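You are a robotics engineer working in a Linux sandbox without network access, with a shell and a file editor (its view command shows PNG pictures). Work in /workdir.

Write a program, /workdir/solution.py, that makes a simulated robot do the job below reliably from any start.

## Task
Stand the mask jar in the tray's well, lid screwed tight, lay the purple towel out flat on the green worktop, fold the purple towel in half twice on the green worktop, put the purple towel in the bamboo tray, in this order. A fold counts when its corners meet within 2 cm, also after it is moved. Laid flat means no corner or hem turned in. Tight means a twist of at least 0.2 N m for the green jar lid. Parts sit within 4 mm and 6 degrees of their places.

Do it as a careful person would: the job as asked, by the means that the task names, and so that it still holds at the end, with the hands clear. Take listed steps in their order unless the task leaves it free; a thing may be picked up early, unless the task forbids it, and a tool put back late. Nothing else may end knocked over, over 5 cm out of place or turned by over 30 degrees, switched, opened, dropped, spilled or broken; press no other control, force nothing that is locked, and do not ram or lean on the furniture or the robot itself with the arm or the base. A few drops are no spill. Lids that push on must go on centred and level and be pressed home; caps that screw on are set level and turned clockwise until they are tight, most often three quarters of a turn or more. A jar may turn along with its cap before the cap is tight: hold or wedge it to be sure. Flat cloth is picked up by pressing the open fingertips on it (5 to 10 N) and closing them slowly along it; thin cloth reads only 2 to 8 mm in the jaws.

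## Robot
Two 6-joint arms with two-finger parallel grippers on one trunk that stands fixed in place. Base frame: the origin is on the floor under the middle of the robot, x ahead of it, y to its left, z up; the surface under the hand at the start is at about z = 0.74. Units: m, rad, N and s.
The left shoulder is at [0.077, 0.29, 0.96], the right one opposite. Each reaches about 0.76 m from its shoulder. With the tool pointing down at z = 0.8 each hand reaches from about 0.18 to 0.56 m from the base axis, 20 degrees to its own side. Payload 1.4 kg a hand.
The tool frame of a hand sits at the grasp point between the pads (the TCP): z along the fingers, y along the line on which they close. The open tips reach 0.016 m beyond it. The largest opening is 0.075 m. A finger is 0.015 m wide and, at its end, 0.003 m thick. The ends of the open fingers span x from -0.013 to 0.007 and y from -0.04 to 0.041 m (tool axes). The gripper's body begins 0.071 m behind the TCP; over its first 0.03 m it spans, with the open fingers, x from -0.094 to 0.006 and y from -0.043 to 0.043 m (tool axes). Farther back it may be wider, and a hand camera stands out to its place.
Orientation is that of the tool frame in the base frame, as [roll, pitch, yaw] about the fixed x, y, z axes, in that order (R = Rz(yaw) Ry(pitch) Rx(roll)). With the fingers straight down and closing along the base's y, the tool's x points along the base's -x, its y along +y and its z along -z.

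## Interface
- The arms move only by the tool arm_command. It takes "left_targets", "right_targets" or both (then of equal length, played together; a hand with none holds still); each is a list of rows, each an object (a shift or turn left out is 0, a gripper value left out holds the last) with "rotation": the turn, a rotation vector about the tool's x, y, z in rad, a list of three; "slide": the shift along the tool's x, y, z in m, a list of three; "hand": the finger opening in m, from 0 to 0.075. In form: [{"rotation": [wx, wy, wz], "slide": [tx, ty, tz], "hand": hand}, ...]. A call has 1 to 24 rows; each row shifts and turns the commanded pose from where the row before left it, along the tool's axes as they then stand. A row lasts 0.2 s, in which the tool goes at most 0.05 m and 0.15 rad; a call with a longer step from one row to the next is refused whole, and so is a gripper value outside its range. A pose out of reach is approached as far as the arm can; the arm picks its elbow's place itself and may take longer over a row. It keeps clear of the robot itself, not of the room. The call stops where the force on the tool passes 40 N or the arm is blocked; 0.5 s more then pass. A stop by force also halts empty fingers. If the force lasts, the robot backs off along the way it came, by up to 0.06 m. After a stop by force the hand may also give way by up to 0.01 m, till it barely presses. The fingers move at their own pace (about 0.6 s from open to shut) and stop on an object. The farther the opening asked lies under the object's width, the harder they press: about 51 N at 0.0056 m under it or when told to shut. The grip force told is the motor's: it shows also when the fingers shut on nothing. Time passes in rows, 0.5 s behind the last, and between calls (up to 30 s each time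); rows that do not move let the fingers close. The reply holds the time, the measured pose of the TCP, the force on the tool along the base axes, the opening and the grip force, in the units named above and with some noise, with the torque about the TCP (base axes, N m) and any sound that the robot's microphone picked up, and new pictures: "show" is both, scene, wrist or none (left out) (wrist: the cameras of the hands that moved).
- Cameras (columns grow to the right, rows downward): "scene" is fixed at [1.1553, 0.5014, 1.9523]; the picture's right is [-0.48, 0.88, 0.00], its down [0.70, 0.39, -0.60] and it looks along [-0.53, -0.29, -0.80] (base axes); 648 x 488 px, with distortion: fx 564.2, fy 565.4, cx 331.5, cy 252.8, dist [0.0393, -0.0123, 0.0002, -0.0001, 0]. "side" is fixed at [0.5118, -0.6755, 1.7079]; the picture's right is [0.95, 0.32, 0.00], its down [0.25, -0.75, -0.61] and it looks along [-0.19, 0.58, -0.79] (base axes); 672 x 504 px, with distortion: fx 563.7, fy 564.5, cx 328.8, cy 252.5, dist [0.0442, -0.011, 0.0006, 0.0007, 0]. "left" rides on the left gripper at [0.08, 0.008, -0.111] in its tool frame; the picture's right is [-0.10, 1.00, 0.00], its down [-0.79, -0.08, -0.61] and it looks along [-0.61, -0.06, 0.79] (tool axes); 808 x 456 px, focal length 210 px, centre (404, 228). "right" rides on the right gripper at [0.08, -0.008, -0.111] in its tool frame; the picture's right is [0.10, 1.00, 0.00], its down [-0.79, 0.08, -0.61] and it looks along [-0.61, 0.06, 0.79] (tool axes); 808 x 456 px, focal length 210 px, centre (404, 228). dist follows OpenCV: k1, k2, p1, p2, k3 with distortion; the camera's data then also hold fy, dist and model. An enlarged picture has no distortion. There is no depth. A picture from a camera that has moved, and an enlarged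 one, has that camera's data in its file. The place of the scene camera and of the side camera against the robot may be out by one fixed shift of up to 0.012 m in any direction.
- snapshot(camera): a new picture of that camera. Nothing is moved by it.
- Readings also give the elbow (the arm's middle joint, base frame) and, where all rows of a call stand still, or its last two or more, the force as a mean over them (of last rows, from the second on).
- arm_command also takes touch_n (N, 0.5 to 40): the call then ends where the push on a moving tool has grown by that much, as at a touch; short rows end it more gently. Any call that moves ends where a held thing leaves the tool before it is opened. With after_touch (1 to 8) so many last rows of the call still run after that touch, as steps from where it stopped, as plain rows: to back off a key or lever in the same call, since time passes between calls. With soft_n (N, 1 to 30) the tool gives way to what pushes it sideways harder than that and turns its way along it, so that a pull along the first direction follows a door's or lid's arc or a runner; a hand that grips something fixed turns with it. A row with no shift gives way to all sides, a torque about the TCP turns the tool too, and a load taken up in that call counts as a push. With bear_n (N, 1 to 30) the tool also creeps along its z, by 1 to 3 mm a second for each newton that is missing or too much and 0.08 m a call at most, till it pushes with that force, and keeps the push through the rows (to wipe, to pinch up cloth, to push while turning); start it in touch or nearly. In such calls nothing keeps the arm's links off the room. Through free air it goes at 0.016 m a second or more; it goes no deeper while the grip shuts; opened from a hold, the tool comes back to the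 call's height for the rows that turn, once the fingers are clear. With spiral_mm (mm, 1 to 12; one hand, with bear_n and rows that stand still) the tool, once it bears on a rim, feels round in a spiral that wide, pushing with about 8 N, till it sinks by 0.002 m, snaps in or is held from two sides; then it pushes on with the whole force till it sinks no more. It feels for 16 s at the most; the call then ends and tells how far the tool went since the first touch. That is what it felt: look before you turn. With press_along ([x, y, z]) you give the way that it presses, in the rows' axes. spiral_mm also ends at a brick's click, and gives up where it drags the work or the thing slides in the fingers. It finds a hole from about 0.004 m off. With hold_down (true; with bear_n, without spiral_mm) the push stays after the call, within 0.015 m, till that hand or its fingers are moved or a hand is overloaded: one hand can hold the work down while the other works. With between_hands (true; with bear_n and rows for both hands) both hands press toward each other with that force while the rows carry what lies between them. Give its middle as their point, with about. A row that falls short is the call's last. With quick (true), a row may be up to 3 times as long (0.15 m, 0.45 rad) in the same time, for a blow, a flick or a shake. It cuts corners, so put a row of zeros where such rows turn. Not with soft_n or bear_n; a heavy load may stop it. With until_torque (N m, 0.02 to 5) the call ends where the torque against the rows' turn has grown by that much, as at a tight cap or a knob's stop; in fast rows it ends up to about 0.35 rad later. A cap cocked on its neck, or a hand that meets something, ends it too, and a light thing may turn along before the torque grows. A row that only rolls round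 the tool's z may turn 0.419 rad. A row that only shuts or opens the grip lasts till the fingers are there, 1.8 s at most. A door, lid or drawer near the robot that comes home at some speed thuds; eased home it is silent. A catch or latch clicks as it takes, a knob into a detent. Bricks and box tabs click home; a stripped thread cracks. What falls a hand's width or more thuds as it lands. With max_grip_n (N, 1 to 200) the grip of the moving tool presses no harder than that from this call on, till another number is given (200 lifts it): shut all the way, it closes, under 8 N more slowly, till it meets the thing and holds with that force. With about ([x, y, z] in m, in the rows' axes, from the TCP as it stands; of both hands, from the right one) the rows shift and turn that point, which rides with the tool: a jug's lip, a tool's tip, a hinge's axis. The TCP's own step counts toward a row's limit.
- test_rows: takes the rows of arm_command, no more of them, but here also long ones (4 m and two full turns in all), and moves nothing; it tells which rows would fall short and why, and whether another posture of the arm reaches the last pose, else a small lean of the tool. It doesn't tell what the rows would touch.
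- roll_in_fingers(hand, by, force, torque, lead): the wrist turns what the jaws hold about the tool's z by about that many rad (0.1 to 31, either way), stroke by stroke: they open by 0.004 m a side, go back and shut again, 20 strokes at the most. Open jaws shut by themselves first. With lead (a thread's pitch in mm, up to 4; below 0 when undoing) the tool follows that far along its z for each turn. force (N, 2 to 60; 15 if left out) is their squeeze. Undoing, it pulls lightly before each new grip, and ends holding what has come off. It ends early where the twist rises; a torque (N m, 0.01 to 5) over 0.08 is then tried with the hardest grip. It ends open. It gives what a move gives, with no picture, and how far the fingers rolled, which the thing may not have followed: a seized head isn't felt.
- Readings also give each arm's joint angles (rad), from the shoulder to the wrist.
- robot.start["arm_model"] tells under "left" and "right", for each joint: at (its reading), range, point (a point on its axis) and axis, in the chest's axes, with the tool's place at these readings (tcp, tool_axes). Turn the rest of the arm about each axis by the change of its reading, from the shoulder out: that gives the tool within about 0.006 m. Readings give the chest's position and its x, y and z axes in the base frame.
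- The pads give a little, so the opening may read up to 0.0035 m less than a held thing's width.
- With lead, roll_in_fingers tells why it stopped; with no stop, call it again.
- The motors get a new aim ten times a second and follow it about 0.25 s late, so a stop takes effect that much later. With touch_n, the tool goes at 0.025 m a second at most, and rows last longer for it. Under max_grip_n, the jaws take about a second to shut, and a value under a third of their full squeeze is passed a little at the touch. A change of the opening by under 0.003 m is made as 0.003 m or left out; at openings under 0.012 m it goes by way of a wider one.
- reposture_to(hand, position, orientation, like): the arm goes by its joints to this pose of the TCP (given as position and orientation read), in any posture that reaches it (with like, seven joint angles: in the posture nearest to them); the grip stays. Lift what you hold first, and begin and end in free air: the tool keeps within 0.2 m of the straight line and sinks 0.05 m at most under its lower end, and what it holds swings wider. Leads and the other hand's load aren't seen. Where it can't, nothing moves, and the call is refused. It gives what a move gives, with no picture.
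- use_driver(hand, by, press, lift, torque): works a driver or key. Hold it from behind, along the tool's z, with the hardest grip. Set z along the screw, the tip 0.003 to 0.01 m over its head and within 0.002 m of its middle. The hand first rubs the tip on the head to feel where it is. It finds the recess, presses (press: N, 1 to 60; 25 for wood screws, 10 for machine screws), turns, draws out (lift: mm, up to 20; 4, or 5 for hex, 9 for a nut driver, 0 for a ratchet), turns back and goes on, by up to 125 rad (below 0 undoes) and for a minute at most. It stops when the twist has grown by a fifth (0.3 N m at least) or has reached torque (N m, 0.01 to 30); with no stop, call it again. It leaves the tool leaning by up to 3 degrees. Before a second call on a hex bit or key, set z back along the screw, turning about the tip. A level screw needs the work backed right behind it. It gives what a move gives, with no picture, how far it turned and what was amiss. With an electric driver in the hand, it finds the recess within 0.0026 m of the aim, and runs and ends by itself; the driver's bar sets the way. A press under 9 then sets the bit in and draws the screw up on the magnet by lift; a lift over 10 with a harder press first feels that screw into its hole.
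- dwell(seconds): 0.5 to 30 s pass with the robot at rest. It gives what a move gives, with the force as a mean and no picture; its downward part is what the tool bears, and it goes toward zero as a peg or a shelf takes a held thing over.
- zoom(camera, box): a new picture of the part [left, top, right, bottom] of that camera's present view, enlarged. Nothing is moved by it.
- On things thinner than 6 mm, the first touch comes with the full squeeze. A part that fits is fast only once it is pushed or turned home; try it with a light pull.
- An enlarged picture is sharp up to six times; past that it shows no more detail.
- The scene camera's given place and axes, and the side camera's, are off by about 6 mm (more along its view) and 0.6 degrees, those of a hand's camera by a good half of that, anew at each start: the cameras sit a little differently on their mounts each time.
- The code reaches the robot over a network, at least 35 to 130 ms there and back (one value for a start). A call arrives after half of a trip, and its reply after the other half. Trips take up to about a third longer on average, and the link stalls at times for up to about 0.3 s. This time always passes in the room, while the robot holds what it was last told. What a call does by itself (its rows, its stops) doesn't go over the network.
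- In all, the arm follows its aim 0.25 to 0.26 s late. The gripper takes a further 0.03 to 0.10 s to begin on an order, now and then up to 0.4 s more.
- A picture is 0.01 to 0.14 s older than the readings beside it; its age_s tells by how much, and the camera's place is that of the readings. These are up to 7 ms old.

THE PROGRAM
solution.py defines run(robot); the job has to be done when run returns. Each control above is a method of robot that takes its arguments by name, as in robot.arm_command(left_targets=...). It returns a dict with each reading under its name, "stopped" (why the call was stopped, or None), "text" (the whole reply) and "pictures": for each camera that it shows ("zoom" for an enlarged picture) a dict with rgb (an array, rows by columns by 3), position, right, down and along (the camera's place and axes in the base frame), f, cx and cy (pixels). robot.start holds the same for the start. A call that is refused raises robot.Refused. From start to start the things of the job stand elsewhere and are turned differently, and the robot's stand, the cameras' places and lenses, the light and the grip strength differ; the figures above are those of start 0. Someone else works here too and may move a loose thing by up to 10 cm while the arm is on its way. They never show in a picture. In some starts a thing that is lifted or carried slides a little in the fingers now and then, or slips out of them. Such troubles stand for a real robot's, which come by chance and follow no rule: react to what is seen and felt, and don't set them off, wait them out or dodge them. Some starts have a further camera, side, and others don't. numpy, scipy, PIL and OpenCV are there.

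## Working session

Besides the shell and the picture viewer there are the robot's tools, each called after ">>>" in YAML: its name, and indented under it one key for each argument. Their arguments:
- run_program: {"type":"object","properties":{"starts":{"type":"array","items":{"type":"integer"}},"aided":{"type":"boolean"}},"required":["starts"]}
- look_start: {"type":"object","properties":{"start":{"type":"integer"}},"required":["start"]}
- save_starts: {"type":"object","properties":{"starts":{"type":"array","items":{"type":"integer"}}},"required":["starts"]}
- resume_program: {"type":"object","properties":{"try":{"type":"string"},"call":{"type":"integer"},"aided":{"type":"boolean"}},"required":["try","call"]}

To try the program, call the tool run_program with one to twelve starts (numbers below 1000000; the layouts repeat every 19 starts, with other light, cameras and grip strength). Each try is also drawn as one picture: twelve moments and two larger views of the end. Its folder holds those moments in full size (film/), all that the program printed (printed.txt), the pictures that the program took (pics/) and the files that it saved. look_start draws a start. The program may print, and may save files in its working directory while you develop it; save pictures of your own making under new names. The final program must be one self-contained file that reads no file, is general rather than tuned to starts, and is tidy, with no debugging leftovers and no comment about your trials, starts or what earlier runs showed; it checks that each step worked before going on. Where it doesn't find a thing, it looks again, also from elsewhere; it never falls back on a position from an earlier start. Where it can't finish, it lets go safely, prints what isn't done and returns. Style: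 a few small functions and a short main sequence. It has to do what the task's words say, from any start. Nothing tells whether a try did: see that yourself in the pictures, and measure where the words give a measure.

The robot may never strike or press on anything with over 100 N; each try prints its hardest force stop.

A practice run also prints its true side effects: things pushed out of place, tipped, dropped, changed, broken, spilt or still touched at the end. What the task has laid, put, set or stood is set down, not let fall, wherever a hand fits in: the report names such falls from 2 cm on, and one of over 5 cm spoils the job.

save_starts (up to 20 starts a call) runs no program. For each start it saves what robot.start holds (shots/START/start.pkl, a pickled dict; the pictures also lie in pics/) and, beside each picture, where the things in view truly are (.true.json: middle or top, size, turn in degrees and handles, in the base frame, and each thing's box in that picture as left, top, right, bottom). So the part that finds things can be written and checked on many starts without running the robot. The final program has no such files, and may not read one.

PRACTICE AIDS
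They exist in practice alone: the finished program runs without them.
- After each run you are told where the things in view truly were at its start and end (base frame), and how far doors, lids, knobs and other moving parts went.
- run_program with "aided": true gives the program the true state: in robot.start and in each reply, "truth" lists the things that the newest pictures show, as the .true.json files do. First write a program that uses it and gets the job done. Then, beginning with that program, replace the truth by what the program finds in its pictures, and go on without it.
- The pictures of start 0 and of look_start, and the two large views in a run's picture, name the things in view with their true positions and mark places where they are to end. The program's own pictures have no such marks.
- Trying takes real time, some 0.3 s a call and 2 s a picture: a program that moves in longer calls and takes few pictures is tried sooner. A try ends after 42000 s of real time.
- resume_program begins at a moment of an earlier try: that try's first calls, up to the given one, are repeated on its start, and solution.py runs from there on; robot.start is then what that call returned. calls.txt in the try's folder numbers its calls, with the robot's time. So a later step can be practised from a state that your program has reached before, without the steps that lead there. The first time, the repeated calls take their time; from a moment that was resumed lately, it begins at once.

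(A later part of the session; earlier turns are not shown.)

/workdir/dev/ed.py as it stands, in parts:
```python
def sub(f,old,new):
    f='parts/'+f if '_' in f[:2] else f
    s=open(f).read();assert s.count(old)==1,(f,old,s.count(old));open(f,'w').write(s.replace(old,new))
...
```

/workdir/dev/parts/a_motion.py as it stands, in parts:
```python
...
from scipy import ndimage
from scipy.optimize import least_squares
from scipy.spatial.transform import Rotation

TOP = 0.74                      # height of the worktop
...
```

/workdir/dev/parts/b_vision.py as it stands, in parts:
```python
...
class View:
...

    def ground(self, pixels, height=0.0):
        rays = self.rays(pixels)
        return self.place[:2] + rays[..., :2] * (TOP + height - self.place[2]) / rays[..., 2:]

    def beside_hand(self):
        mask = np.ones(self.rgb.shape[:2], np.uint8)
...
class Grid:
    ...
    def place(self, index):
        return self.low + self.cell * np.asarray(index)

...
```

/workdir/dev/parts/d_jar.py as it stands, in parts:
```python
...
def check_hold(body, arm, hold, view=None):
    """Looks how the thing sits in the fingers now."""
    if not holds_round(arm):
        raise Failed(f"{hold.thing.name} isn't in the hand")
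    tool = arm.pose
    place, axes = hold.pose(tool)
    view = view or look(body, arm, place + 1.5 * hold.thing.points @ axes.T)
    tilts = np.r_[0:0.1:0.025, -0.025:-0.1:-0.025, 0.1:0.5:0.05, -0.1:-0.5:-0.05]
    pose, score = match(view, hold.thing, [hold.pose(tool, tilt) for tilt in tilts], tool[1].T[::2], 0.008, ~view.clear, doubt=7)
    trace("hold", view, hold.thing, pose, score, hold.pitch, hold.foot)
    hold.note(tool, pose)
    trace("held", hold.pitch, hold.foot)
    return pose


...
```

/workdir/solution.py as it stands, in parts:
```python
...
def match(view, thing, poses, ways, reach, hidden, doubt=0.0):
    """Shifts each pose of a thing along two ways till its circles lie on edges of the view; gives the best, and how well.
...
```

```bash
cd /workdir/dev; cat parts/z_trace.py; cat build.py; cat > e_.py <<'EOF'
from ed import *
sub("a_motion.py","from scipy.optimize import least_squares\n","")
sub("b_vision.py",'''    def ground(self, pixels, height=0.0):
        rays = self.rays(pixels)
        return self.place[:2] + rays[..., :2] * (TOP + height - self.place[2]) / rays[..., 2:]

''','')
sub("d_jar.py","pose, score = match(view, hold.thing,","pose, _ = match(view, hold.thing,")
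sub("d_jar.py",'hold.thing, pose, score, hold.pitch','hold.thing, pose, _, hold.pitch')
EOF
python3 e_.py; python3 build.py final; python3 lint.py; sed -n 895,1360p /workdir/solution.py
```

```text
def trace(*things):
    pass
P2=dict(y=0.0095,slack=0.001,c1=dict(left=.131,right=.1345),c2=.219,over=-.004,land=.009)
import sys,glob,re
files=sorted(glob.glob('/workdir/dev/parts/*.py'))
src=''.join(open(f).read() for f in files)
open('/workdir/dev/lib.py','w').write(src)
if sys.argv[1:]==['final']:
    s=re.sub(r'^ +trace\(.*\)\n','',''.join(open(f).read() for f in files[:-1]),flags=re.M)
    assert 'trace' not in s and 'P2' not in s;compile(s,'s','exec')
    open('/workdir/solution.py','w').write(s)
elif len(sys.argv)>1:
    open('/workdir/solution.py','w').write(src+''.join(open('/workdir/dev/'+f).read() for f in sys.argv[1:]))
unused globals ['run']
unused attrs set()
send UNDEFINED {'refusal'}
calibrate long 61
persist UNDEFINED {'mishap'}
1819 lines; >130: 18 max 146 functions 191
    """Looks how the thing sits in the fingers now."""
    if not holds_round(arm):
        raise Failed(f"{hold.thing.name} isn't in the hand")
    tool = arm.pose
    place, axes = hold.pose(tool)
    view = view or look(body, arm, place + 1.5 * hold.thing.points @ axes.T)
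    tilts = np.r_[0:0.1:0.025, -0.025:-0.1:-0.025, 0.1:0.5:0.05, -0.1:-0.5:-0.05]
    pose, _ = match(view, hold.thing, [hold.pose(tool, tilt) for tilt in tilts], tool[1].T[::2], 0.008, ~view.clear, doubt=7)
    hold.note(tool, pose)
    return pose


def close_on(body, arm, hold, point, yaw):
    """Finds a thing from just above it, and shuts the fingers on it."""
    thing = hold.thing
    above = (thing.height - thing.level + 0.025) / np.cos(hold.pitch)
    body.travel({arm: backed_off(hold.tool(point, 0, yaw), above)}, height=0.12, hand=OPEN, rest=2)
    point = measure(look(body, arm, surroundings(point, thing.height)), thing, point)
    pose = hold.tool(point, 0, yaw)
    body.settle(arm, backed_off(pose, above - 0.015), backed_off(pose, 0.006), pose)
    hold.note(arm.pose, (at(point, 0), np.eye(3)))
    body.grip([arm], 0)
    if not holds_round(arm):
        raise Failed(f"the fingers missed {thing.name}")
    return point


def lift(body, arm, hold, point, yaw):
    point = close_on(body, arm, hold, point, yaw)
    arm.load = hold, point
    if body.go(arm, hold.tool(point, 0.025, yaw), step=0.015) or not holds_round(arm):
        raise Failed(f"{hold.thing.name} slipped out of the fingers")


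def pick(body, arm, thing, point, goal, others=()):
    hold, yaw = choose(holds(body, arm, thing, point, goal, others), f"take {thing.name}")
    lift(body, arm, hold, point, yaw)
    return hold


def carry(body, arm, hold, point, height, yaw):
    """Takes a held thing to hover at a point, no higher than what lies on the way demands."""
    way, goal = np.linspace(hold.pose(arm.pose)[0][:2], point, 30), hold.tool(point, height, yaw)
    over = 0.1 if clearance(body, way, tray=False).min() < 0.03 else 0.065 if clearance(body, way, hold.others).min() < 0.06 else 0.025
    body.travel({arm: goal}, height=goal[0][2] - TOP - height + over, step=0.025, rest=2)


def align(body, arm, hold, target, point, yaw):
    """Brings a held thing just over a target, after a look past it at the target; gives where that is."""
    height = target.height + 0.02
    past = next(point + by * toward(yaw) for by in (0.05, 0.035, 0.02, 0)
                if by == 0 or body.fits(arm, hold.tool(point + by * toward(yaw), height, yaw)))
    carry(body, arm, hold, past, height, yaw)
    view = look(body, arm, np.r_[surroundings(point, target.height), surroundings(past, height + hold.thing.height)])
    point = measure(view, target, point, hidden=outline(view, hold.thing, check_hold(body, arm, hold, view)))
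    body.go(arm, hold.tool(point, height, yaw), step=0.02)
    return point


def press(body, arm, hold, point, height, yaw, force):
    """Lowers a held thing onto its seat; gives how far above the seat it stays."""
    body.settle(arm, hold.tool(point, height - arm.give(point, force), yaw))
    return hold.pose(arm.pose)[0][2] - TOP - height


def seat(body, arm, hold, target, point, height, yaw):
    """Lowers a held thing into its seat in a target; where it stays on the rim, tries round about."""
    point = align(body, arm, hold, target, point, yaw) - 0.001 * toward(outward(arm, point))
    for shift in (0, *(0.0025 * toward(yaw + sixth * np.pi / 3) for sixth in (3, 0, 2, 5, 1, 4))):
        body.settle(arm, *(hold.tool(point + shift, target.height + gap, yaw) for gap in (0.009, 0.005, 0.002)))
        above = press(body, arm, hold, point + shift, height, yaw, 3)
        if above < (target.height - height) / 2:
            arm.load = None
            return hold.pose(arm.pose)[0][:2]
    raise Failed(f"{hold.thing.name} did not go home")


def let_go(body, arm):
    """Takes the push off a thing, opens the fingers and draws them off it."""
    body.go(arm, arm.pose)
    body.grip([arm], OPEN)
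    arm.load = None
    body.go(arm, backed_off(arm.aimed, 0.045))


def set_down(body, arm, hold, point):
    yaw = choose(yaws(body, arm, hold, point, 0), f"set {hold.thing.name} down")
    carry(body, arm, hold, point, 0.02, yaw)
    check_hold(body, arm, hold)
    body.settle(arm, hold.tool(point, 0.006, yaw))
    press(body, arm, hold, point, 0, yaw, 3)
    let_go(body, arm)


def feel_down(body, arm, hold, point):
    """Lowers a thing whose place in the fingers is in doubt till it rests, and lets go."""
    yaw = choose(yaws(body, arm, hold, point, 0), f"set {hold.thing.name} down")
    body.go(arm, raised(arm.aimed, 0.08))
    carry(body, arm, hold, point, 0.045, yaw)
    for height in np.arange(0.03, -0.06, -0.005):
        if body.go(arm, hold.tool(point, height, yaw)) or (arm.pose[0] - arm.aimed[0])[2] > 0.005:
            break
    let_go(body, arm)


def free_spot(body, cost, others=()):
    """The place on the worktop with room for the jar and the fingers that costs least."""
    places = Grid((0.28, -0.3), (0.6, 0.5), 0.01).points.reshape(-1, 2)
    room = np.minimum(clearance(body, places, others), body.worktop.room(places))
    return places[np.argmin(cost(places) + 20 * np.maximum(0, 0.06 - room))]


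def outside_zone(body, places, margin=0.0):
    """How far places lie outside the zone in which the left hand can turn freely while it points down."""
    distance = norm(places - body.left.points[0, :2])
    beyond = np.maximum.reduce([distance - 0.41, 0.29 - places[..., 0], places[..., 1] - body.worktop.left + 0.045])
    return np.maximum(0, beyond + margin)


def twist(body, arm, centre, angle, **options):
    """Turns the hand clockwise about the upright through centre, by the angle or as far as it can."""
    poses, (place, axes) = [], arm.aimed
    for swing in (turn(-part * UP) for part in np.sign(angle) * np.arange(0.12, abs(angle) + 0.01, 0.12)):
        pose = at(centre, 0) + swing @ (place - at(centre, 0)), swing @ axes
        if not body.fits(arm, shifted(pose, (arm.pose[0] - place) * UP)):
            break
        poses.append(pose)
    return 0.12 * len(poses), body.go(arm, *poses, **options)


def put_lid_on(body, lid, jar):
    """Sets the lid on the neck and turns it till the jar, pressed on the worktop, turns along."""
    arm = body.left
    hold = pick(body, arm, LID, lid, (jar, LID_SET), [jar])
    yaw = choose(sorted(yaws(body, arm, hold, jar, LID_SET, 0.01), reverse=True), "set the lid on")
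    jar = seat(body, arm, hold, OPEN_JAR, jar, LID_SET, yaw)
    press(body, arm, hold, jar, LID_SET, yaw, 10)
    turned = twist(body, arm, jar, 3)[0]
    while turned < 5:
        jar = hold.pose(arm.pose)[0][:2]
        let_go(body, arm)
        hold = Hold(SHUT_JAR, 0.0)
        yaw = choose(sorted(yaws(body, arm, hold, jar, 0, 0.01), reverse=True), "turn the lid")
        jar = close_on(body, arm, hold, jar, yaw)
        press(body, arm, hold, jar, 0, yaw, 14)
        turned += max(1, twist(body, arm, jar, 3)[0])
    let_go(body, arm)


def steady_jar(body, hold):
    """The right hand takes the jar's body from the side, while the left one holds it by the lid."""
    arm, foot = body.right, hold.pose(body.left.pose)[0]
    height, axes = foot[2] - TOP, facing(1.15, np.pi / 2)
    body.travel({arm: SIDE_START}, hand=OPEN, rest=0)
    body.settle(arm, *(backed_off((foot + RAISED_JAR.level * UP, axes), by) for by in (0.07, 0.045)))
    view = look(body, arm, surroundings(foot, height + 0.06, height))
    seen = match(view, RAISED_JAR, [(foot, np.eye(3))], axes.T[:2], 0.012, ~view.clear, doubt=2)[0][0]
    body.settle(arm, *(backed_off((seen + RAISED_JAR.level * UP, axes), by) for by in (0.02, 0.006, 0)))
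    body.grip([arm], 0)
    if not holds_round(arm):
        raise Failed("the right hand missed the jar")
    body.move({arm: [arm.pose] for arm in body.arms}, rest=2)


def draw_away(body):
    """The right hand lets go of the jar's body and leaves."""
    arm = body.right
    body.grip([arm], OPEN)
    body.go(arm, backed_off(arm.aimed, 0.07), SIDE_START, station(arm, REST))


def twist_felt(body):
    return (body.reply["left_wrist_torque"][2] - body.reply["right_wrist_torque"][2]) / 2


def screw_home(body, hold):
    """One stroke of the left hand against the right one; gives whether the lid is tight."""
    arm, start = body.left, body.left.aimed
    if twist(body, arm, hold.pose(arm.aimed)[0], 2.2, step=0.02, until_torque=0.25)[1]:
        for _ in range(12):
            if twist_felt(body) > TIGHT:
                return True
            body.send({arm: [{"rotation": [0, 0, 0.05]}, {}]})
            arm.aim = arm.aim[0], arm.aim[1] @ turn([0, 0, 0.05])
    body.grip([arm], OPEN)
    body.go(arm, start)
    body.settle(arm, hold.tool(*MEETING, heading(-start[1][:, 0])))
    body.grip([arm], 0)
    return False


def tighten(body, jar):
    """Lifts the jar by its lid and screws that tight against the other hand; gives how the jar is then held."""
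    arm = body.left
    hold = pick(body, arm, SHUT_JAR, jar, MEETING)
    carry(body, arm, hold, *MEETING, 1.3)
    check_hold(body, arm, hold)
    steady_jar(body, hold)
    tight = any(screw_home(body, hold) for _ in range(4))
    draw_away(body)
    check_hold(body, arm, hold)
    if not tight:
        raise Failed("the lid did not get tight")
    return hold


def shared_spot(body):
    return free_spot(body, lambda places: np.maximum(*(norm(places - arm.points[0, :2]) for arm in body.arms)))


def move(body, thing, point, goal, others=()):
    set_down(body, body.left, pick(body, body.left, thing, point, (goal, 0), others), goal)


def bring_near(body, thing, point, others=()):
    move(body, thing, point, free_spot(body, lambda places: 8 * outside_zone(body, places, 0.015) + norm(places - point), others), others)


def stand_in_well(body, jar, well):
    arm = body.right
    hold = pick(body, arm, SHUT_JAR, jar, (well, WELL_FLOOR))
    seat(body, arm, hold, WELL, well, WELL_FLOOR, choose(yaws(body, arm, hold, well, WELL_FLOOR, 0.008), "reach the well"))
    let_go(body, arm)


def glimpse_lid(body, views=None):
    """About where the closed jar's lid is, however the jar lies."""
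    if (lid := spot(body, is_lid, 0.04, 0.08, views)) is None:
        raise Missing("the jar was not found")
    return lid


def closer_look(body, arm, lid):
    """Looks closely at the closed jar; gives it as it stands or lies, and where."""
    body.travel({arm: (at(lid, 0.12), facing(outward(arm, lid)))}, rest=2)
    lid = glimpse_lid(body, [look(body, arm, [at(lid + 0.1 * corner, 0.04) for corner in CORNERS])])
    view = look(body, arm, [at(lid + 0.07 * corner, height) for corner in CORNERS for height in (0, 0.07)])
    tips = [(0, 0, 0), (np.pi, 0, 0)] + [(*(np.pi / 2 * toward(way)), 0) for way in np.radians(np.arange(0, 360, 12))]
    things = [Round("the fallen jar", 0.026, JAR_EDGES, tipped=tip, lift=lift) for tip in tips for lift in (0.002, 0.016, 0.03)]
    fits = [match(view, thing, [(at(lid, 0) - 0.02 * thing.axis * [1, 1, 0], np.eye(3))], np.eye(3)[:2], 0.022, ~view.clear) for thing in things]
    best = np.argmax([score - thing.level for thing, (_, score) in zip(things, fits)])
    return things[best], fits[best][0][0][:2]


def stand_up(body, arm, thing, point):
    """Tips a fallen jar back on its foot or, where the hand can't swing so far there, first brings it nearer."""
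    goal = free_spot(body, lambda places: abs(norm(places - arm.points[0, :2]) - 0.31) + 0.2 * norm(places - point))
    ends = np.array([pitch for pitch in PITCHES if can_set(body, arm, Hold(thing, pitch), goal, 0)] + [0])
    if abs(thing.axis[2]) < 0.5:
        swings = {heading(thing.axis) + quarter * np.pi / 2: np.pi / 2 * np.cos(quarter * np.pi / 2) for quarter in range(4)}
    else:
        swings = {outward(arm, point) + swing: np.pi / 2 * (thing.axis[2] < 0) for swing in SWINGS}
    tries = [(2 + abs(pitch), yaw, pitch, pitch) for yaw in swings for pitch in ends]
    tries += [(abs(end - pitch - swing), yaw, pitch, end) for yaw, swing in swings.items() for pitch in PITCHES for end in ends
              if abs(swing) > 1 and abs(end - pitch - swing) < 0.5]
    yaw, pitch, end = choose((how for _, *how in sorted(tries) if can_take(body, arm, Hold(thing, how[1]), point, how[0])), "take the fallen jar")
    lift(body, arm, Hold(thing, pitch), point, yaw)
    feel_down(body, arm, Hold(thing, end), goal)


def standing_jar(body):
    """Where the closed jar stands. If it has fallen, it is put right, and None is given."""
    jar = spot(body, is_lid, 0.047, 0.62)
    if jar is not None and not body.troubled and body.tray.outside(jar) > 0:
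        return jar
    lid = glimpse_lid(body) if jar is None else jar
    arm = body.left if lid[1] > 0 else body.right
    thing, point = closer_look(body, arm, lid)
    body.troubled = thing.axis[2] < 0.5 or thing.level > 0.03
    return stand_up(body, arm, thing, point) if body.troubled else point


def closing_step(body, jar):
    lid, body.tight = spot_lid(body), False
    if lid is None:
        raise Missing("the lid was not found")
    if outside_zone(body, jar):
        bring_near(body, OPEN_JAR, jar, [lid])
    elif outside_zone(body, lid, -0.07):
        bring_near(body, LID, lid, [jar])
    else:
        put_lid_on(body, lid, jar)


def placing_step(body, jar):
    shared = shared_spot(body)
    if not body.tight and outside_zone(body, jar, -0.02):
        bring_near(body, SHUT_JAR, jar)
    elif not body.tight:
        hold, body.tight = tighten(body, jar), True
        set_down(body, body.left, hold, shared if can_set(body, body.left, hold, shared, 0) else jar)
    elif norm(jar - body.right.points[0, :2]) > norm(shared - body.right.points[0, :2]) + 0.03 and jar[1] > 0:
        move(body, SHUT_JAR, jar, shared)
    else:
        stand_in_well(body, jar, body.tray.well)


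def jar_step(body):
    """Looks where the jar and its lid are and takes the next step; gives whether the closed jar stands in the well."""
    look_round(body)
    if (jar := spot_open_jar(body)) is not None:
        closing_step(body, jar)
    elif (jar := standing_jar(body)) is not None:
        if body.tight and norm(jar - body.tray.well) < 0.015:
            return True
        placing_step(body, jar)
    return False


def put_back(body):
    """After a mishap: sets down on a free spot what a hand still carries, and opens the hands."""
    if abs(body.right.pose[1][2, 2]) < 0.5:
        draw_away(body)
    for arm in body.arms:
        if arm.load and holds_round(arm):
            hold, point = arm.load
            feel_down(body, arm, hold, free_spot(body, lambda places: norm(places - point) + 0.5 * norm(places - arm.points[0, :2]), hold.others))
        elif arm.pose[0][2] < TOP + 0.1:
            let_go(body, arm)


# ---------------------------------------------------------------- seeing and pinching the towel

LENGTH, WIDTH = 0.435, 0.275
STRIP, PACKET = np.array([0.143, 0.445]), np.array([0.145, 0.228])     # what the towel covers when folded once and twice
HOLLOW = np.array([0.261, 0.18])                                       # the inside of the tray's big compartment
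MEET = 0.02                     # how near the corners of a fold have to come
LAYER = 0.003                   # how much higher the pressed fingertips stay for each layer of cloth
LAYING = [(0, 1.06), (0.02, 0.95), (0.25, 0.84), (0.5, 0.65), (0.75, 0.38),
          (1, 0.07)]            # the hands' way in laying the towel out, as shares of their travel and of the hanging length


class Shape:
    """The part of the worktop that the towel covers, as some views show it."""

    def __init__(self, body, views, height=0.004, grid=Grid(cell=0.0015)):
        towel = sum(grid.warp(view, is_towel(view) & view.clear, height) for view in views)
        bare = sum(grid.warp(view, is_worktop(view) | is_tray(view), height) for view in views)
        mask = (towel > 0.5) & (towel > 2.5 * bare - 0.5) & (body.worktop.room(grid.points) > 0.006)
        self.grid, self.mask = grid, ndimage.binary_fill_holes(largest(ndimage.binary_opening(mask)))
        self.doubt = 4 * towel * bare / np.maximum(towel + bare, 1) ** 2
        self.points = grid.points[self.mask]
        self.outline = grid.points[self.mask & ~ndimage.binary_erosion(self.mask)]
        self.share = len(self.points) * grid.cell ** 2 / (LENGTH * WIDTH)
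        if len(self.points) < 100:
            raise Missing("the towel was not found")

    def tip(self, way):
        """The point that lies farthest along a way."""
        reach = self.points @ toward(way)
        return self.points[(reach > reach.max() - 0.001) & (norm(self.points - self.points[reach.argmax()]) < 0.02)].mean(0)

    def bulk(self, tip, radius=0.05):
        """How wide the band round a tip is on which the views disagree: the thicker the cloth lies, the wider."""
        return self.doubt[norm(self.grid.points - tip) < radius].sum() * self.grid.cell ** 2 / (2 * radius)

    def size(self):
        return np.sort(norm(np.diff(box_round(self.outline)[:3], axis=0)))

    def wedge(self, tip, radius=0.05):
        """The way from a tip into the cloth, and half the angle that the cloth fills there."""
        points = self.points[norm(self.points - tip) < radius]
        return heading(points.mean(0) - tip), len(points) * (self.grid.cell / radius) ** 2

    def inside(self, point, margin):
        """The nearest point that lies well within the cloth."""
        depth = ndimage.distance_transform_edt(self.mask) * self.grid.cell
        points = self.grid.points[depth >= min(margin, depth.max())]
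        return points[norm(points - point).argmin()]

    def rectangle(self, size):
        """The corners and the turn of the rectangle of this size whose sides best follow the outline."""
        fits = []
        for angle in np.radians(np.arange(-90, 90, 2)):
            axes = turn([0, 0, angle])[:2, :2]
            local = self.outline @ axes
            for corner in CORNERS:
                middle = corner * (np.percentile(corner * local, 95, axis=0) - np.divide(size, 2))
                beyond = (abs(local - middle) - np.divide(size, 2)).max(1)
                score = np.exp(-(beyond / 0.012) ** 2).mean() - 2 * (beyond > 0.02).mean()
                fits.append((score, (middle + CORNERS * size / 2) @ axes.T, angle))
        return max(fits, key=lambda fit: fit[0])[1:]

    def corner(self, way, near=0.035, far=0.1):
        """Where the two edges that run toward the tip along a way would meet."""
        tip = self.tip(way)
        offsets = self.outline - tip
        ring, side = (norm(offsets) > near) & (norm(offsets) < far), offsets @ toward(way + np.pi / 2) > 0
        normals, levels = [], []
        for points in self.outline[ring & side], self.outline[ring & ~side]:
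            if len(points) < 10:
                return tip + 0.03 * toward(way)
            normals.append(np.linalg.svd(points - points.mean(0), full_matrices=False)[2][1])
            levels.append(normals[-1] @ points.mean(0))
        return np.linalg.lstsq(normals, levels, rcond=0.2)[0] if abs(np.dot(*normals)) < 0.5 else tip + 0.03 * toward(way)

    def survey(self):
        """For the towel spread out: its turn, its four tips, and how much is missing at each."""
        ideal, angle = self.rectangle((WIDTH, LENGTH))
        ways = angle + np.arctan2(*CORNERS.T[::-1])
        tips = np.array([self.tip(way) for way in ways])
        blunt = np.array([(self.corner(way) - tip) @ toward(way) for way, tip in zip(ways, tips)])
        return angle, ideal, tips, np.maximum(blunt, norm(ideal - tips) - 0.025)


def see_towel(body, height=0.004):
    look_round(body)
    shape = Shape(body, body.views, height)
    return shape


def holds_cloth(arm):
    return 0.0015 < arm.gap < 0.028


def postures(body, arm, points, yaw, slack=0.0, pitch=0.0):
    """The axes with which the hand can work at points of the worktop; first those nearest to a yaw and a pitch."""
    tries = [(abs(lean - pitch) + 0.8 * abs(swing), lean, yaw + swing) for lean in np.arange(-0.6, 0.81, 0.1)
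             for swing in np.arange(-slack, slack + 0.01, 0.15)]
    for _, pitch, yaw in sorted(tries):
        axes = facing(yaw, pitch)
        if body.fits(arm, *((at(point + by * toward(outward(arm, point)), height), axes)
                            for point in np.reshape(points, (-1, 2)) for by, height in ((0.01, 0.05), (0, 0.018)))):
            yield axes


def reaching(body, arm, points, yaw, slack=0.0, pitch=0.0):
    return choose(postures(body, arm, points, yaw, slack, pitch), "reach the towel")


def fingertips(point, height, axes):
    """The tool's pose at which the middle between the fingertips lies at this height over a point."""
    return at(point, height) - TIP * axes[:, 2], axes


def pressing(arm, point, axes, force, layers=1):
    return fingertips(point, 0.002 + LAYER * layers - arm.give(point, force), axes)


def press_on(body, spots, opening, force, layers=1):
    """Presses the open fingertips on the cloth at each hand's point and axes."""
    height = 0.002 + LAYER * layers
    body.travel({arm: fingertips(point, height + 0.025, axes) for arm, (point, axes) in spots.items()}, 0.1, hand=opening, rest=0)
    if body.move({arm: [fingertips(point, height + 0.012, axes), pressing(arm, point, axes, force, layers)]
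                  for arm, (point, axes) in spots.items()}, step=0.015):
        raise Failed("a hand was stopped over the towel")


def shut_on(body, arms):
    body.grip(arms, 0, 30)
    if not all(map(holds_cloth, arms)):
        raise Failed("the fingers missed the towel")


def pinch(body, spots, opening, force, layers=1):
    press_on(body, spots, opening, force, layers)
    shut_on(body, spots)


def pinch_top(body, arm, point, axes, opening=0.045, layers=1):
    """Pinches the uppermost layer alone: a bite that takes more, or nothing, is tried again smaller or larger."""
    for _ in range(2):
        with suppress(Failed):
            pinch(body, {arm: (point, axes)}, opening, 8, layers)
            if arm.gap < 0.0058:
                return
```

```bash
sed -n 1360,1819p /workdir/solution.py
```

```text
                return
        opening *= 0.68 if holds_cloth(arm) else 1.25
        body.grip([arm], 0.04)
    pinch(body, {arm: (point, axes)}, opening, 8, layers)


def lead(body, paths, **options):
    """Moves hands that hold the towel through their points, heights and axes."""
    stopped = body.move({arm: [fingertips(*one) for one in path] for arm, path in paths.items()}, **{"step": 0.025, **options})
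    if stopped or not ("hand" in options or all(map(holds_cloth, paths))):
        raise Failed("the towel was lost on the way")


def lay_down(body):
    """After a mishap: lays down what the hands still hold of the towel, and opens them."""
    for arm in body.arms:
        if arm.lost:
            body.renew_aim(arm)
    holding = [arm for arm in body.arms if holds_cloth(arm) and arm.pose[0][2] > TOP + 0.04]
    if holding:
        middle = work_place(body)
        body.move({arm: [raised(arm.aimed, 0.05), fingertips(middle + [0.03, arm.sign * 0.13], 0.12, facing()),
                         fingertips(middle + [0.08, arm.sign * 0.16], 0.015, facing())] for arm in holding}, step=0.025)
    body.grip(body.arms, OPEN)
    rest(body)


# ---------------------------------------------------------------- spreading the towel

def work_place(body):
    """Where the middle of the spread towel is to lie."""
    return np.array([max(0.275, body.worktop.near + 0.03) + WIDTH / 2, max(0.0, body.tray.middle[1] + 0.39)])


class Edge:
    """Two tips that are taken for the ends of one of the towel's edges. The hand from across the worktop takes the first."""

    def __init__(self, body, shape, tips):
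        self.middle, self.length = np.mean(tips, axis=0), norm(tips[0] - tips[1])
        first = body.left if self.middle[1] < work_place(body)[1] else body.right
        self.tips = dict(zip((first, body.other(first)), sorted(tips, key=lambda tip: norm(tip - first.points[0, :2]))))
        self.angle = wrap(heading(self.tips[body.left] - self.tips[body.right]) - np.pi / 2)
        self.side = np.sign((self.middle - shape.points.mean(0)) @ toward(self.angle))      # 1: far edge, -1: near edge
        self.kind = self.side if self.length > 0.31 else 0
        self.beyond = max(norm(tip - arm.points[0, :2]) for arm, tip in self.tips.items()) - 0.595      # the arms' reach
        self.slant = 0.9 * np.sign(self.angle - 0.2)        # how the hands are turned if they lay the towel out by a short edge


def likely_edge(body, shape):
    """The straight edge with the cleanest corners; one that has just failed to open the towel gives way to others."""
    tips = []
    for tip in sorted(map(shape.tip, np.radians(np.arange(0, 360, 15))), key=lambda tip: shape.wedge(tip)[1]):
        if all(norm(tip - other) > 0.04 for other, _ in tips):
            tips.append((tip, 5 * abs(shape.wedge(tip, 0.025)[1] - 1.05) + 1.4 * np.log(shape.bulk(tip) + 0.002)))
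    costs = {}
    for ends, flaws in (zip(*pair) for pair in combinations(tips, 2)):
        edge = Edge(body, shape, ends)
        excess = edge.length - (LENGTH if edge.kind else WIDTH) - 0.005
        crooked = norm(np.linspace(*ends, 20)[:, None] - shape.outline).min(1).mean()
        repeats = sum(kind == edge.kind and abs(share - shape.share) < 0.06 for share, kind in body.tried[-4:])
        gain = abs(edge.kind) * (12 * max(0, shape.share - 0.6) - 0.3 * edge.side)
        costs[edge] = sum(flaws) + max(-14 * excess, 290 * excess) + 55 * crooked + 2.5 * repeats + 2 * (edge.beyond > 0) - gain
    return choose(sorted(costs, key=costs.get), "take the towel")


def grip_spot(body, shape, arm, tip, side, slant):
    """Where, and with which axes, a hand pinches a tip as an end of the far (1) or near (-1) edge."""
    inward, half = shape.wedge(tip)
    swing = arm.sign * side * min(half, 0.9)
    point = tip + 0.037 * toward(inward + 0.44 * swing)
    return point, reaching(body, arm, point, wrap(inward + swing + arm.sign * np.pi / 2 - slant), slack=1.8)


def slide(body, shape, point, shift):
    """Presses on the towel near a point and slides it by a shift."""
    point, layers = shape.inside(point, 0.035), 1 / max(shape.share, 0.3)
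    arm = body.left if (point + shift / 2)[1] > 0 else body.right
    axes = reaching(body, arm, [point, point + shift], outward(arm, point), slack=0.6)
    press_on(body, {arm: (point, axes)}, 0.05, 6, layers)
    body.go(arm, *(pressing(arm, one, axes, 6, layers) for one in np.linspace(point, point + shift, 5)), step=0.02)


def take_edge(body, shape, edge):
    """Pinches both ends of an edge; where the hands lack room, the first one draws its end aside. Gives how far apart they are."""
    (first, tip), (second, other) = edge.tips.items()
    slant = edge.slant * (0.22 < edge.length < 0.31)
    point, axes = grip_spot(body, shape, first, tip, edge.side, slant)
    pinch_top(body, first, point, axes)
    if first.sign * (point - other)[1] < 0.22:
        aside = first.sign * toward(np.clip(edge.angle, -0.5, 0.5) + np.pi / 2)
        point = np.clip(other + aside * (edge.length - 0.025 if edge.length > 0.22 else 0.34), [0.3, -1], [0.53, 1])
        lead(body, {first: [(first.aimed[0][:2], 0.04, axes), (point, 0.04, facing())]})
        body.travel({second: (at(other + [0, second.sign * 0.05], 0.18), facing())}, rest=2)
        way, shape = shape.wedge(other)[0] + np.pi, Shape(body, [look(body, second)], grid=Grid(other - 0.17, other + 0.17, 0.0015))
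        other = shape.tip(way)
    other, axes = grip_spot(body, shape, second, other, edge.side, slant)
    pinch_top(body, second, other, axes)
    return norm(point - other)


def stretch(body, y, apart):
    """Lifts the towel, and moves the hands apart till the edge between them is taut; gives how far apart they are then."""
    apart = np.clip(apart - 0.04, 0.17, 0.38)
    lead(body, {arm: [(arm.aimed[0][:2], 0.06, arm.aimed[1]), ([0.42, y + arm.sign * apart / 2], 0.2, facing())] for arm in body.arms})
    for apart in np.arange(apart, 0.42, 0.02):
        lead(body, {arm: [([0.4, y + arm.sign * apart / 2], 0.29, facing())] for arm in body.arms}, rest=2)
        lag = sum(arm.sign * (arm.aimed[0] - arm.pose[0])[1] for arm in body.arms)
        if lag > 0.018:
            break
    return apart - lag + 0.008


def lay_along(body, start, end, hang, across, stroke):
    """Lets the towel hang over one place and lays it toward another. across leads from these to the left hand.
    As they open, the fingers stroke the corners flat, outward and by stroke."""
    for steps in LAYING[:1], LAYING[1:]:
        lead(body, {arm: [(start + by * (end - start) + arm.sign * across, share * hang, facing()) for by, share in steps]
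                    for arm in body.arms}, step=0.04, rest=3)
    body.move({arm: [pressing(arm, end + arm.sign * across, facing(), 3)] for arm in body.arms}, step=0.01)
    body.move({arm: [pressing(arm, end + arm.sign * 1.15 * across + stroke, facing(), 3)] for arm in body.arms},
              step=0.005, hand=(0.004, 0.06))


def lay_out(body, apart, side, slant):
    """Lifts the towel by the edge that the hands hold and lays it down, drawing it on a little so that nothing stays tucked under."""
    x, y = work_place(body)
    half = stretch(body, y, apart) / 2
    if half < 0.135:
        start, end = np.c_[[0.35, 0.4], (y - 0.25, min(0.29, y + 0.22)) if side * slant > 0 else (0.32, y - 0.15)]
        lay_along(body, start, end, 0.39, half * toward(slant + np.pi / 2), 0.025 * unit(end - start))
    else:
        start, end = np.c_[(x - 0.155, x + 0.17) if side > 0 else (0.65, x - 0.125), [y, y]]
        lay_along(body, start, end, 0.26, np.array([0, half]), 0)


def fetch(body, shape):
    """Lifts the towel off the tray and lays it on the worktop."""
    arm, place = body.right, work_place(body)
    point = shape.inside(place - [0.1, 0], 0.03)
    pinch(body, {arm: (point, reaching(body, arm, point, 0, slack=1.2))}, 0.045, 8, layers=4)
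    lead(body, {arm: [(point, 0.1, facing()), (point + [0.03, 0], 0.36, facing()), (place - [0.05, 0], 0.3, facing()),
                      (place + [-0.03, 0.1], 0.04, facing(0.8, 0.4))]})
    body.grip([arm], OPEN)


def lies_flat(body, shape):
    """Whether the towel lies where it is to be folded, with no corner or hem turned in."""
    if shape.share < 0.995 - 0.005 * min(3, sum(share > 0.97 for share, _ in body.tried)):
        return False
    angle, ideal, _, missing = shape.survey()
    off = ideal.mean(0) - work_place(body)
    return missing.max() < 0.011 and abs(angle) < 0.2 and norm(off - [0.025, 0]) < 0.055 and off[1] > -0.025


def spread_step(body, shape):
    """Takes the step that brings the towel nearer to lying flat. A heap is first taken by its two far tips."""
    if (body.tray.outside(shape.points) < 0).mean() > 0.15:
        return fetch(body, shape)
    heap = shape.share < 0.45 and not body.tried and not body.foldings
    edge = Edge(body, shape, [shape.tip(np.pi / 4), shape.tip(-np.pi / 4)]) if heap else likely_edge(body, shape)
    if edge.beyond > 0:
        point = edge.middle + 0.05 * unit(shape.points.mean(0) - edge.middle)
        return slide(body, shape, point, min(edge.beyond + 0.05, 0.2) * unit([0.25, 0] - edge.middle))
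    body.tried.append((shape.share, edge.kind))
    return lay_out(body, take_edge(body, shape, edge), edge.side, edge.slant)


# ---------------------------------------------------------------- folding the towel

ADVANCE = {"left": ([0.144, 0.149], [0.0085, 0.026]),       # how far the crease lies from the far edge,
           "right": ([0.1345, 0.149], [0.0, 0.025])}        # and how far the hand has to go on for that


def find_corner(body, arm, point, way, height, reach=0.075):
    """Just where the corner is that points along a way and is expected within reach of a point."""
    view = look(body, arm, [at(point + 0.08 * corner, height) for corner in CORNERS])
    tip = Shape(body, [view], height, Grid(point - reach, point + reach, 0.0006)).tip(way)
    if abs(tip - point).max() > 0.8 * reach:
        raise Failed("the towel isn't where it was seen")
    return tip


def ease(body, goals):
    """Brings the fingertips to their points, heights and axes, making up for how far the soft arms have stayed off."""
    poses = {arm: fingertips(*goal) for arm, goal in goals.items()}
    poses = {arm: [(place + arm.aimed[0] - arm.pose[0], axes)] for arm, (place, axes) in poses.items()}
    if body.move(poses, step=0.015, rest=2) or not all(map(holds_cloth, goals)):
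        raise Failed("the towel was lost on the way")


def tips_place(arm):
    place, axes = arm.pose
    return (place + TIP * axes[:, 2])[:2]


def take_near_edge(body, shape):
    """Pinches both near corners, each with one finger on the worktop beside it.
    Gives how far to the left of the edge's middle each hand holds it."""
    angle, _, tips, _ = shape.survey()
    left, near = toward(angle + np.pi / 2), dict(zip(body.arms, tips[[3, 0]]))
    axes = {arm: facing(angle - arm.sign * np.pi / 2, 0, arm.sign * 0.06) for arm in body.arms}
    inset = {arm: 0.006 * toward(angle) - arm.sign * 0.022 * left for arm in body.arms}
    body.travel({arm: fingertips(near[arm] + inset[arm], 0.06, axes[arm]) for arm in body.arms}, 0.1, hand=0.055, rest=2)
    near = {arm: find_corner(body, arm, near[arm], angle + arm.sign * 2.36, 0.006) for arm in body.arms}
    press_on(body, {arm: (near[arm] + inset[arm], axes[arm]) for arm in body.arms}, 0.055, 8)
    held = {arm: (tips_place(arm) - sum(near.values()) / 2) @ left for arm in body.arms}
    shut_on(body, body.arms)
    return held


def first_fold(body, shape):
    """Draws the towel nearer, and carries its near edge over till the crease has rolled to the middle.
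    The upper half is set a little to the left, since the second fold will draw it to the right."""
    held, x, y = take_near_edge(body, shape), max(0.46, body.worktop.near + 0.2), shape.points[:, 1].mean()
    lead(body, {arm: [(point, height, facing(-arm.sign * np.pi / 2)) for point, height in (
        (tips_place(arm), 0.025), ([x - 0.2, y + held[arm]], 0.095))] for arm in body.arms}, rest=2)
    far, behind = {arm: np.array([x, y + arm.sign * LENGTH / 2]) for arm in body.arms}, dict.fromkeys(body.arms, 0.052)
    for step in range(3):
        far = {arm: find_corner(body, arm, far[arm], arm.sign * 0.785, 0.005) for arm in body.arms}
        left = unit(far[body.left] - far[body.right])
        ahead, goals = left[::-1] * [1, -1], {}
        for arm in body.arms:
            if step:
                crease = find_corner(body, arm, far[arm] - WIDTH / 2 * ahead, arm.sign * 2.6, 0.006)
                behind[arm] -= np.interp((far[arm] - crease) @ ahead, *ADVANCE[arm.side])
            place = sum(far.values()) / 2 + (held[arm] + 0.0085 - arm.sign * 0.001) * left - behind[arm] * ahead
            goals[arm] = place, facing(heading(-arm.sign * left))
        if not step:
            lead(body, {arm: [(place - by * ahead, height, axes) for by, height in ((0.08, 0.089), (0.035, 0.068), (0.01, 0.05))]
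                        for arm, (place, axes) in goals.items()}, step=0.02, rest=2)
        ease(body, {arm: (place, 0.045, axes) for arm, (place, axes) in goals.items()})
    ease(body, {arm: (place + 0.009 * ahead, 0.029, axes) for arm, (place, axes) in goals.items()})
    body.grip(body.arms, OPEN)
    body.move({arm: [shifted(arm.aimed, [*(0.04 * ahead), height]) for height in (0, 0.06)] for arm in body.arms}, step=0.015)


def look_level(body, point, yaw, distance=0.21, height=0.04):
    """The left hand's camera looks toward a point from just over the worktop."""
    axes = facing(yaw, 0.87)
    body.travel({body.left: (at(point - distance * toward(yaw), 0.041) - axes @ CAMERA, axes)}, 0.07, hand=OPEN, rest=2)
    return look(body, body.left, [at(point + 0.035 * corner, level) for corner in CORNERS for level in (0, height)])


def foremost(view, y, low, high):
    """How far forward the cloth reaches between two heights, taking it to lie in the upright plane at y."""
    rays = view.rays(np.moveaxis(np.indices(view.rgb.shape[:2])[::-1], 0, -1))
    x, _, height = np.moveaxis(view.place + rays * (y - view.place[1]) / rays[..., 1:2] - TOP * UP, -1, 0)
    cloth = ndimage.binary_opening(is_towel(view) & view.clear, iterations=2)
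    return max(x[largest(cloth & (low < height) & (height < high))], default=np.nan)


def shortfall(body, corner):
    """How far the end in the right hand has to go forward to come down on a corner; nothing if they don't show together."""
    view = look_level(body, corner, -1.45, 0.25, 0.11)
    short = foremost(view, corner[1], -0.02, 0.016) - foremost(view, tips_place(body.right)[1], 0.058, 0.15) - 0.004
    return short if abs(short) < 0.04 else 0.0


def take_end(body, shape):
    """The right hand pinches the strip's right end, with one finger on the worktop beside it."""
    arm, angle = body.right, shape.rectangle((WIDTH / 2, LENGTH))[1]
    corner, inset = shape.tip(angle - 1.1), 0.005 * toward(angle + np.pi / 2) - 0.055 * toward(angle)
    axes = facing(angle, 0.15, 0.1)
    body.travel({arm: fingertips(corner + inset, 0.07, axes)}, 0.1, hand=OPEN, rest=2)
    pinch(body, {arm: (find_corner(body, arm, corner, angle - 1.25, 0.007) + inset, axes)}, OPEN, 11, layers=2)


def turn_over(body, goal):
    axes = facing(0, 0.15)
    lead(body, {body.right: [(goal - [0, by], height, axes) for by, height in ((0.05, 0.094), (0.012, 0.055))]}, step=0.02, rest=2)


def land(body, goal):
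    """Lowers the turned end, and opens the upper finger: the end uncurls and leans on the lower one."""
    arm, axes = body.right, facing(0, 0.15, -0.7)
    lead(body, {arm: [(goal - [0, 0.008], 0.036, axes)]}, step=0.02, rest=2)
    for height in 0.031, 0.026:
        ease(body, {arm: (goal, height, axes)})
    body.go(arm, shifted(arm.aimed, -0.018 * axes[:, 1]), step=0.006, hand=(0.012, 0.05), rest=2)


def second_fold(body, shape):
    """The right hand draws the strip toward itself and turns its end over. Pinched up, that end is curled;
    so it is let uncurl and taken again, and then laid on the other end while the left hand's camera watches."""
    take_end(body, shape)
    arm, axes = body.right, facing(0, 0.15)
    x, rim = tips_place(arm)[0], body.tray.middle[1] + 0.095
    lead(body, {arm: [(tips_place(arm), 0.025, axes), ([x, rim], 0.115, axes), ([x, rim - 0.05], 0.175, axes),
                      ([x, rim + 0.1], 0.14, axes)]}, rest=2)
    corner = find_corner(body, arm, np.array([x + 0.045, rim + 0.255]), 0.785, 0.013)
    goal = corner - [0.06, 0.05]
    turn_over(body, goal)
    land(body, goal)
    body.go(arm, shifted(arm.aimed, 0.018 * arm.aimed[1][:, 1]), step=0.006, hand=(0.05, 0.014), rest=0)
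    shut_on(body, [arm])
    ease(body, {arm: (goal, 0.055, axes)})
    corner = find_corner(body, arm, corner, 1.1, 0.013, 0.035)
    for step in range(2):
        length = (corner - find_corner(body, arm, corner - [0, LENGTH / 2], -1.2, 0.015))[1]
        goal = goal + [0.6 * shortfall(body, corner) if step else 0, np.clip(1.7 * (length - 0.2185), 0, 0.03)]
        ease(body, {arm: (goal, 0.055, axes)})
    body.go(body.left, shifted(body.left.aimed, [0, 0.1, 0.06]), rest=0)
    land(body, goal + [0, 0.012])
    body.go(arm, shifted(arm.aimed, [0, 0.04, 0.005]), shifted(arm.aimed, [0, 0.05, 0.06]), step=0.015)
    return corner


def stacked_corners(body, point):
    """Where the folded towel's four corners lie, and how unsure each is. Three level views give the cloth's
    foremost point at each height; at the end of a layer, that point stays the same over a few millimetres."""
    rest(body, [body.right])
    views = [look_level(body, point, yaw) for yaw in (-1.2, -0.8, -0.4)]
    masks = [largest(ndimage.median_filter(view.tint[..., 1] < -0.27, 5)) for view in views]
    grid, tips = Grid(point - 0.04, point + 0.04, 0.0005), np.full((41, 2), np.nan)
    for level in range(40):
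        solid = grid.points[np.min([grid.warp(view, mask, level / 1000) for view, mask in zip(views, masks)], axis=0) > 0.5]
        if len(solid):
            tips[level] = solid[solid.sum(1) > solid.sum(1).max() - 0.0014].mean(0)
    flaws = np.convolve(np.fmin(norm(np.diff(tips, axis=0)), 0.003), [1, 1])
    levels = min(([a, b, c, d] for a in range(1, 6) for b in range(a + 4, 13) for c in range(b + 4, 30) for d in range(c + 5, 40)),
                 key=lambda four: flaws[four].sum())
    return tips[levels], flaws[levels]


def corners_meet(body, point):
    """Whether the four corners meet with something to spare for the move; less is asked to spare each time the towel is folded anew."""
    corners, flaws = stacked_corners(body, point)
    apart, spare = norm(corners[:, None] - corners).max(), 0.75 ** body.foldings
    return apart < MEET - 0.003 * spare and np.ptp(corners[:, 1]) < MEET - 0.0075 * spare and flaws[1:].sum() * spare < 0.0033


def unfold(body, corner):
    """Takes the two uppermost corners of the folded towel, one after the other, and lays it out by them."""
    rest(body)
    point, axes = corner - 0.026, facing(-np.pi / 4)
    pinch_top(body, body.right, point, axes, 0.032, layers=5)
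    lead(body, {body.right: [(point - 0.03, 0.08, axes), (point - [0.09, 0.17], 0.08, facing())]})
    pinch_top(body, body.left, point + 0.004, axes, 0.038, layers=5)
    lay_out(body, 0.21, 1, 0.9)


# ---------------------------------------------------------------- putting the towel in the tray

WALLS = [((0, 1), (0, -0.02), np.pi / 2, HOLLOW[1] / 2 + 0.03),     # in the tray's axes: the way to the wall, where and with
         ((-1, 0), (-0.02, 0.02), 0, HOLLOW[0] / 2 + 0.025)]        # which yaw the hand presses, and how far the edge is aimed


def shove(body, start, goal, yaws, layers=4):
    """Presses on the folded towel and slides it from one point and yaw to another."""
    arm = body.right
    press_on(body, {arm: (start, facing(yaws[0]))}, OPEN, 5, layers)
    body.go(arm, *(pressing(arm, point, facing(yaw), 5, layers) for point, yaw in zip(np.linspace(start, goal, 5), np.linspace(*yaws, 5))),
            step=0.02)
    body.go(arm, raised(arm.aimed, 0.08))


def draw_into_tray(body, middle):
    """Takes the folded towel by its closed side and draws it over the rim."""
    arm, tray, angle = body.right, body.tray, body.closed + np.pi / 2
    point = middle + (PACKET[0] / 2 - 0.021) * toward(body.closed) - 0.03 * toward(angle)
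    pinch(body, {arm: (point, facing(angle, 0, 0.15))}, OPEN, 12, layers=2)
    goal, axes = tray.hollow - 0.018 * tray.along, facing(tray.angle - 0.12)
    way = ((0.16, 0.06), (0.12, 0.073), (0.06, 0.077), (0.02, 0.07), (-0.032, 0.035))
    lead(body, {arm: [(point, 0.025, facing(angle)), *((goal + by * tray.left, height, axes) for by, height in way)]}, step=0.02, rest=2)
    body.grip([arm], OPEN)
    body.go(arm, *(shifted(arm.aimed, [*(-0.03 * tray.left), height]) for height in (0.012, 0.08)), step=0.015)


def square_against_wall(body, shape):
    """Crossing the rim draws some layers out; the two walls beside the corners push them back, in turn."""
    tray, (way, offset, yaw, aim) = body.tray, WALLS[body.squarings % 2]
    way, offset = [way, offset] @ np.array([tray.along, tray.left])
    point, gap = shape.points.mean(0) + offset, aim - ((shape.outline - tray.hollow) @ way).max()
    body.squarings += 1
    shove(body, point, point + gap * way, [tray.angle + yaw] * 2, layers=6)


def stow_step(body, shape):
    """Takes the next step in putting the folded towel in the tray; gives whether it lies there."""
    tray, (corners, angle) = body.tray, shape.rectangle(PACKET)
    middle, beside = corners.mean(0), tray.hollow + 0.24 * tray.left
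    body.closed += wrap(2 * (angle - body.closed)) / 2
    swing = wrap(tray.angle - np.pi / 2 - body.closed)
    over = (abs((shape.outline - tray.hollow) @ np.c_[tray.along, tray.left]) - HOLLOW / 2).max()
    if over < 0.007:
        if body.squarings >= (2 if shape.size()[0] < 0.141 else 3):
            return True
        square_against_wall(body, shape)
    elif norm(middle - tray.hollow) < 0.06:
        shove(body, middle, tray.hollow, (0, swing), layers=6)
    elif tray.outside(shape.outline).min() < -0.01:
        body.folds = 0
    elif norm(middle - beside) < 0.03 and abs(swing) < 0.2:
        draw_into_tray(body, middle)
    else:
        shove(body, middle, beside, (np.pi / 4 - swing / 2, np.pi / 4 + swing / 2))
        body.closed += swing
    return False


# ---------------------------------------------------------------- the job

def towel_step(body):
    """Looks how the towel lies and takes the next step; gives whether it lies in the tray, folded twice."""
    shape = see_towel(body, (0.004, 0.008, 0.015)[body.folds])
    size, least, most = (STRIP, -0.02, 0.02) if body.folds == 1 else (PACKET, -0.04, 0.025)
    if body.folds and not all(least < excess < most for excess in shape.size() - size):
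        print("The fold is not true: the towel is spread out again.")
        body.folds = 0
    if body.folds == 2:
        return stow_step(body, shape)
    if body.folds == 1:
        corner = second_fold(body, shape)
        body.folds, body.closed, body.squarings = 2 if corners_meet(body, corner) else 0, np.pi, 0
        if not body.folds:
            print("The corners don't meet closely enough: the towel is folded anew.")
            unfold(body, corner)
    elif lies_flat(body, shape):
        first_fold(body, shape)
        body.folds, body.tried, body.foldings = 1, [], body.foldings + 1
    else:
        spread_step(body, shape)
    return False


def persist(body, step, tidy, times):
    """Repeats a step till it says that its part of the job is done; gives whether it did."""
    body.troubled = untidy = False
    for _ in range(times):
        try:
            if untidy:
                tidy(body)
            untidy = False
            if step(body):
                rest(body)
                return True
        except (Failed, body.robot.Refused, ValueError, IndexError, cv2.error) as mishap:
            print("Trying again:", mishap)
            body.troubled = untidy = True
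            body.searching = isinstance(mishap, Missing)
    with suppress(Failed, body.robot.Refused):
        tidy(body)
        rest(body)
    return False


PARTS = [("finding the worktop and the tray", survey, rest, 3),
         ("screwing the lid tight and standing the jar in the well", jar_step, put_back, 16),
         ("laying the towel flat, folding it twice and putting it in the tray", towel_step, lay_down, 80),
         ("making sure that the jar still stands in the well", jar_step, put_back, 5)]


def run(robot):
    body = Body(robot)
    for number, (_, *how) in enumerate(PARTS):
        if not persist(body, *how):
            print("Not done:", "; ".join(part[0] for part in PARTS[number:]))
            return
    print("The closed jar stands in the well, and the folded towel lies in the tray.")
```

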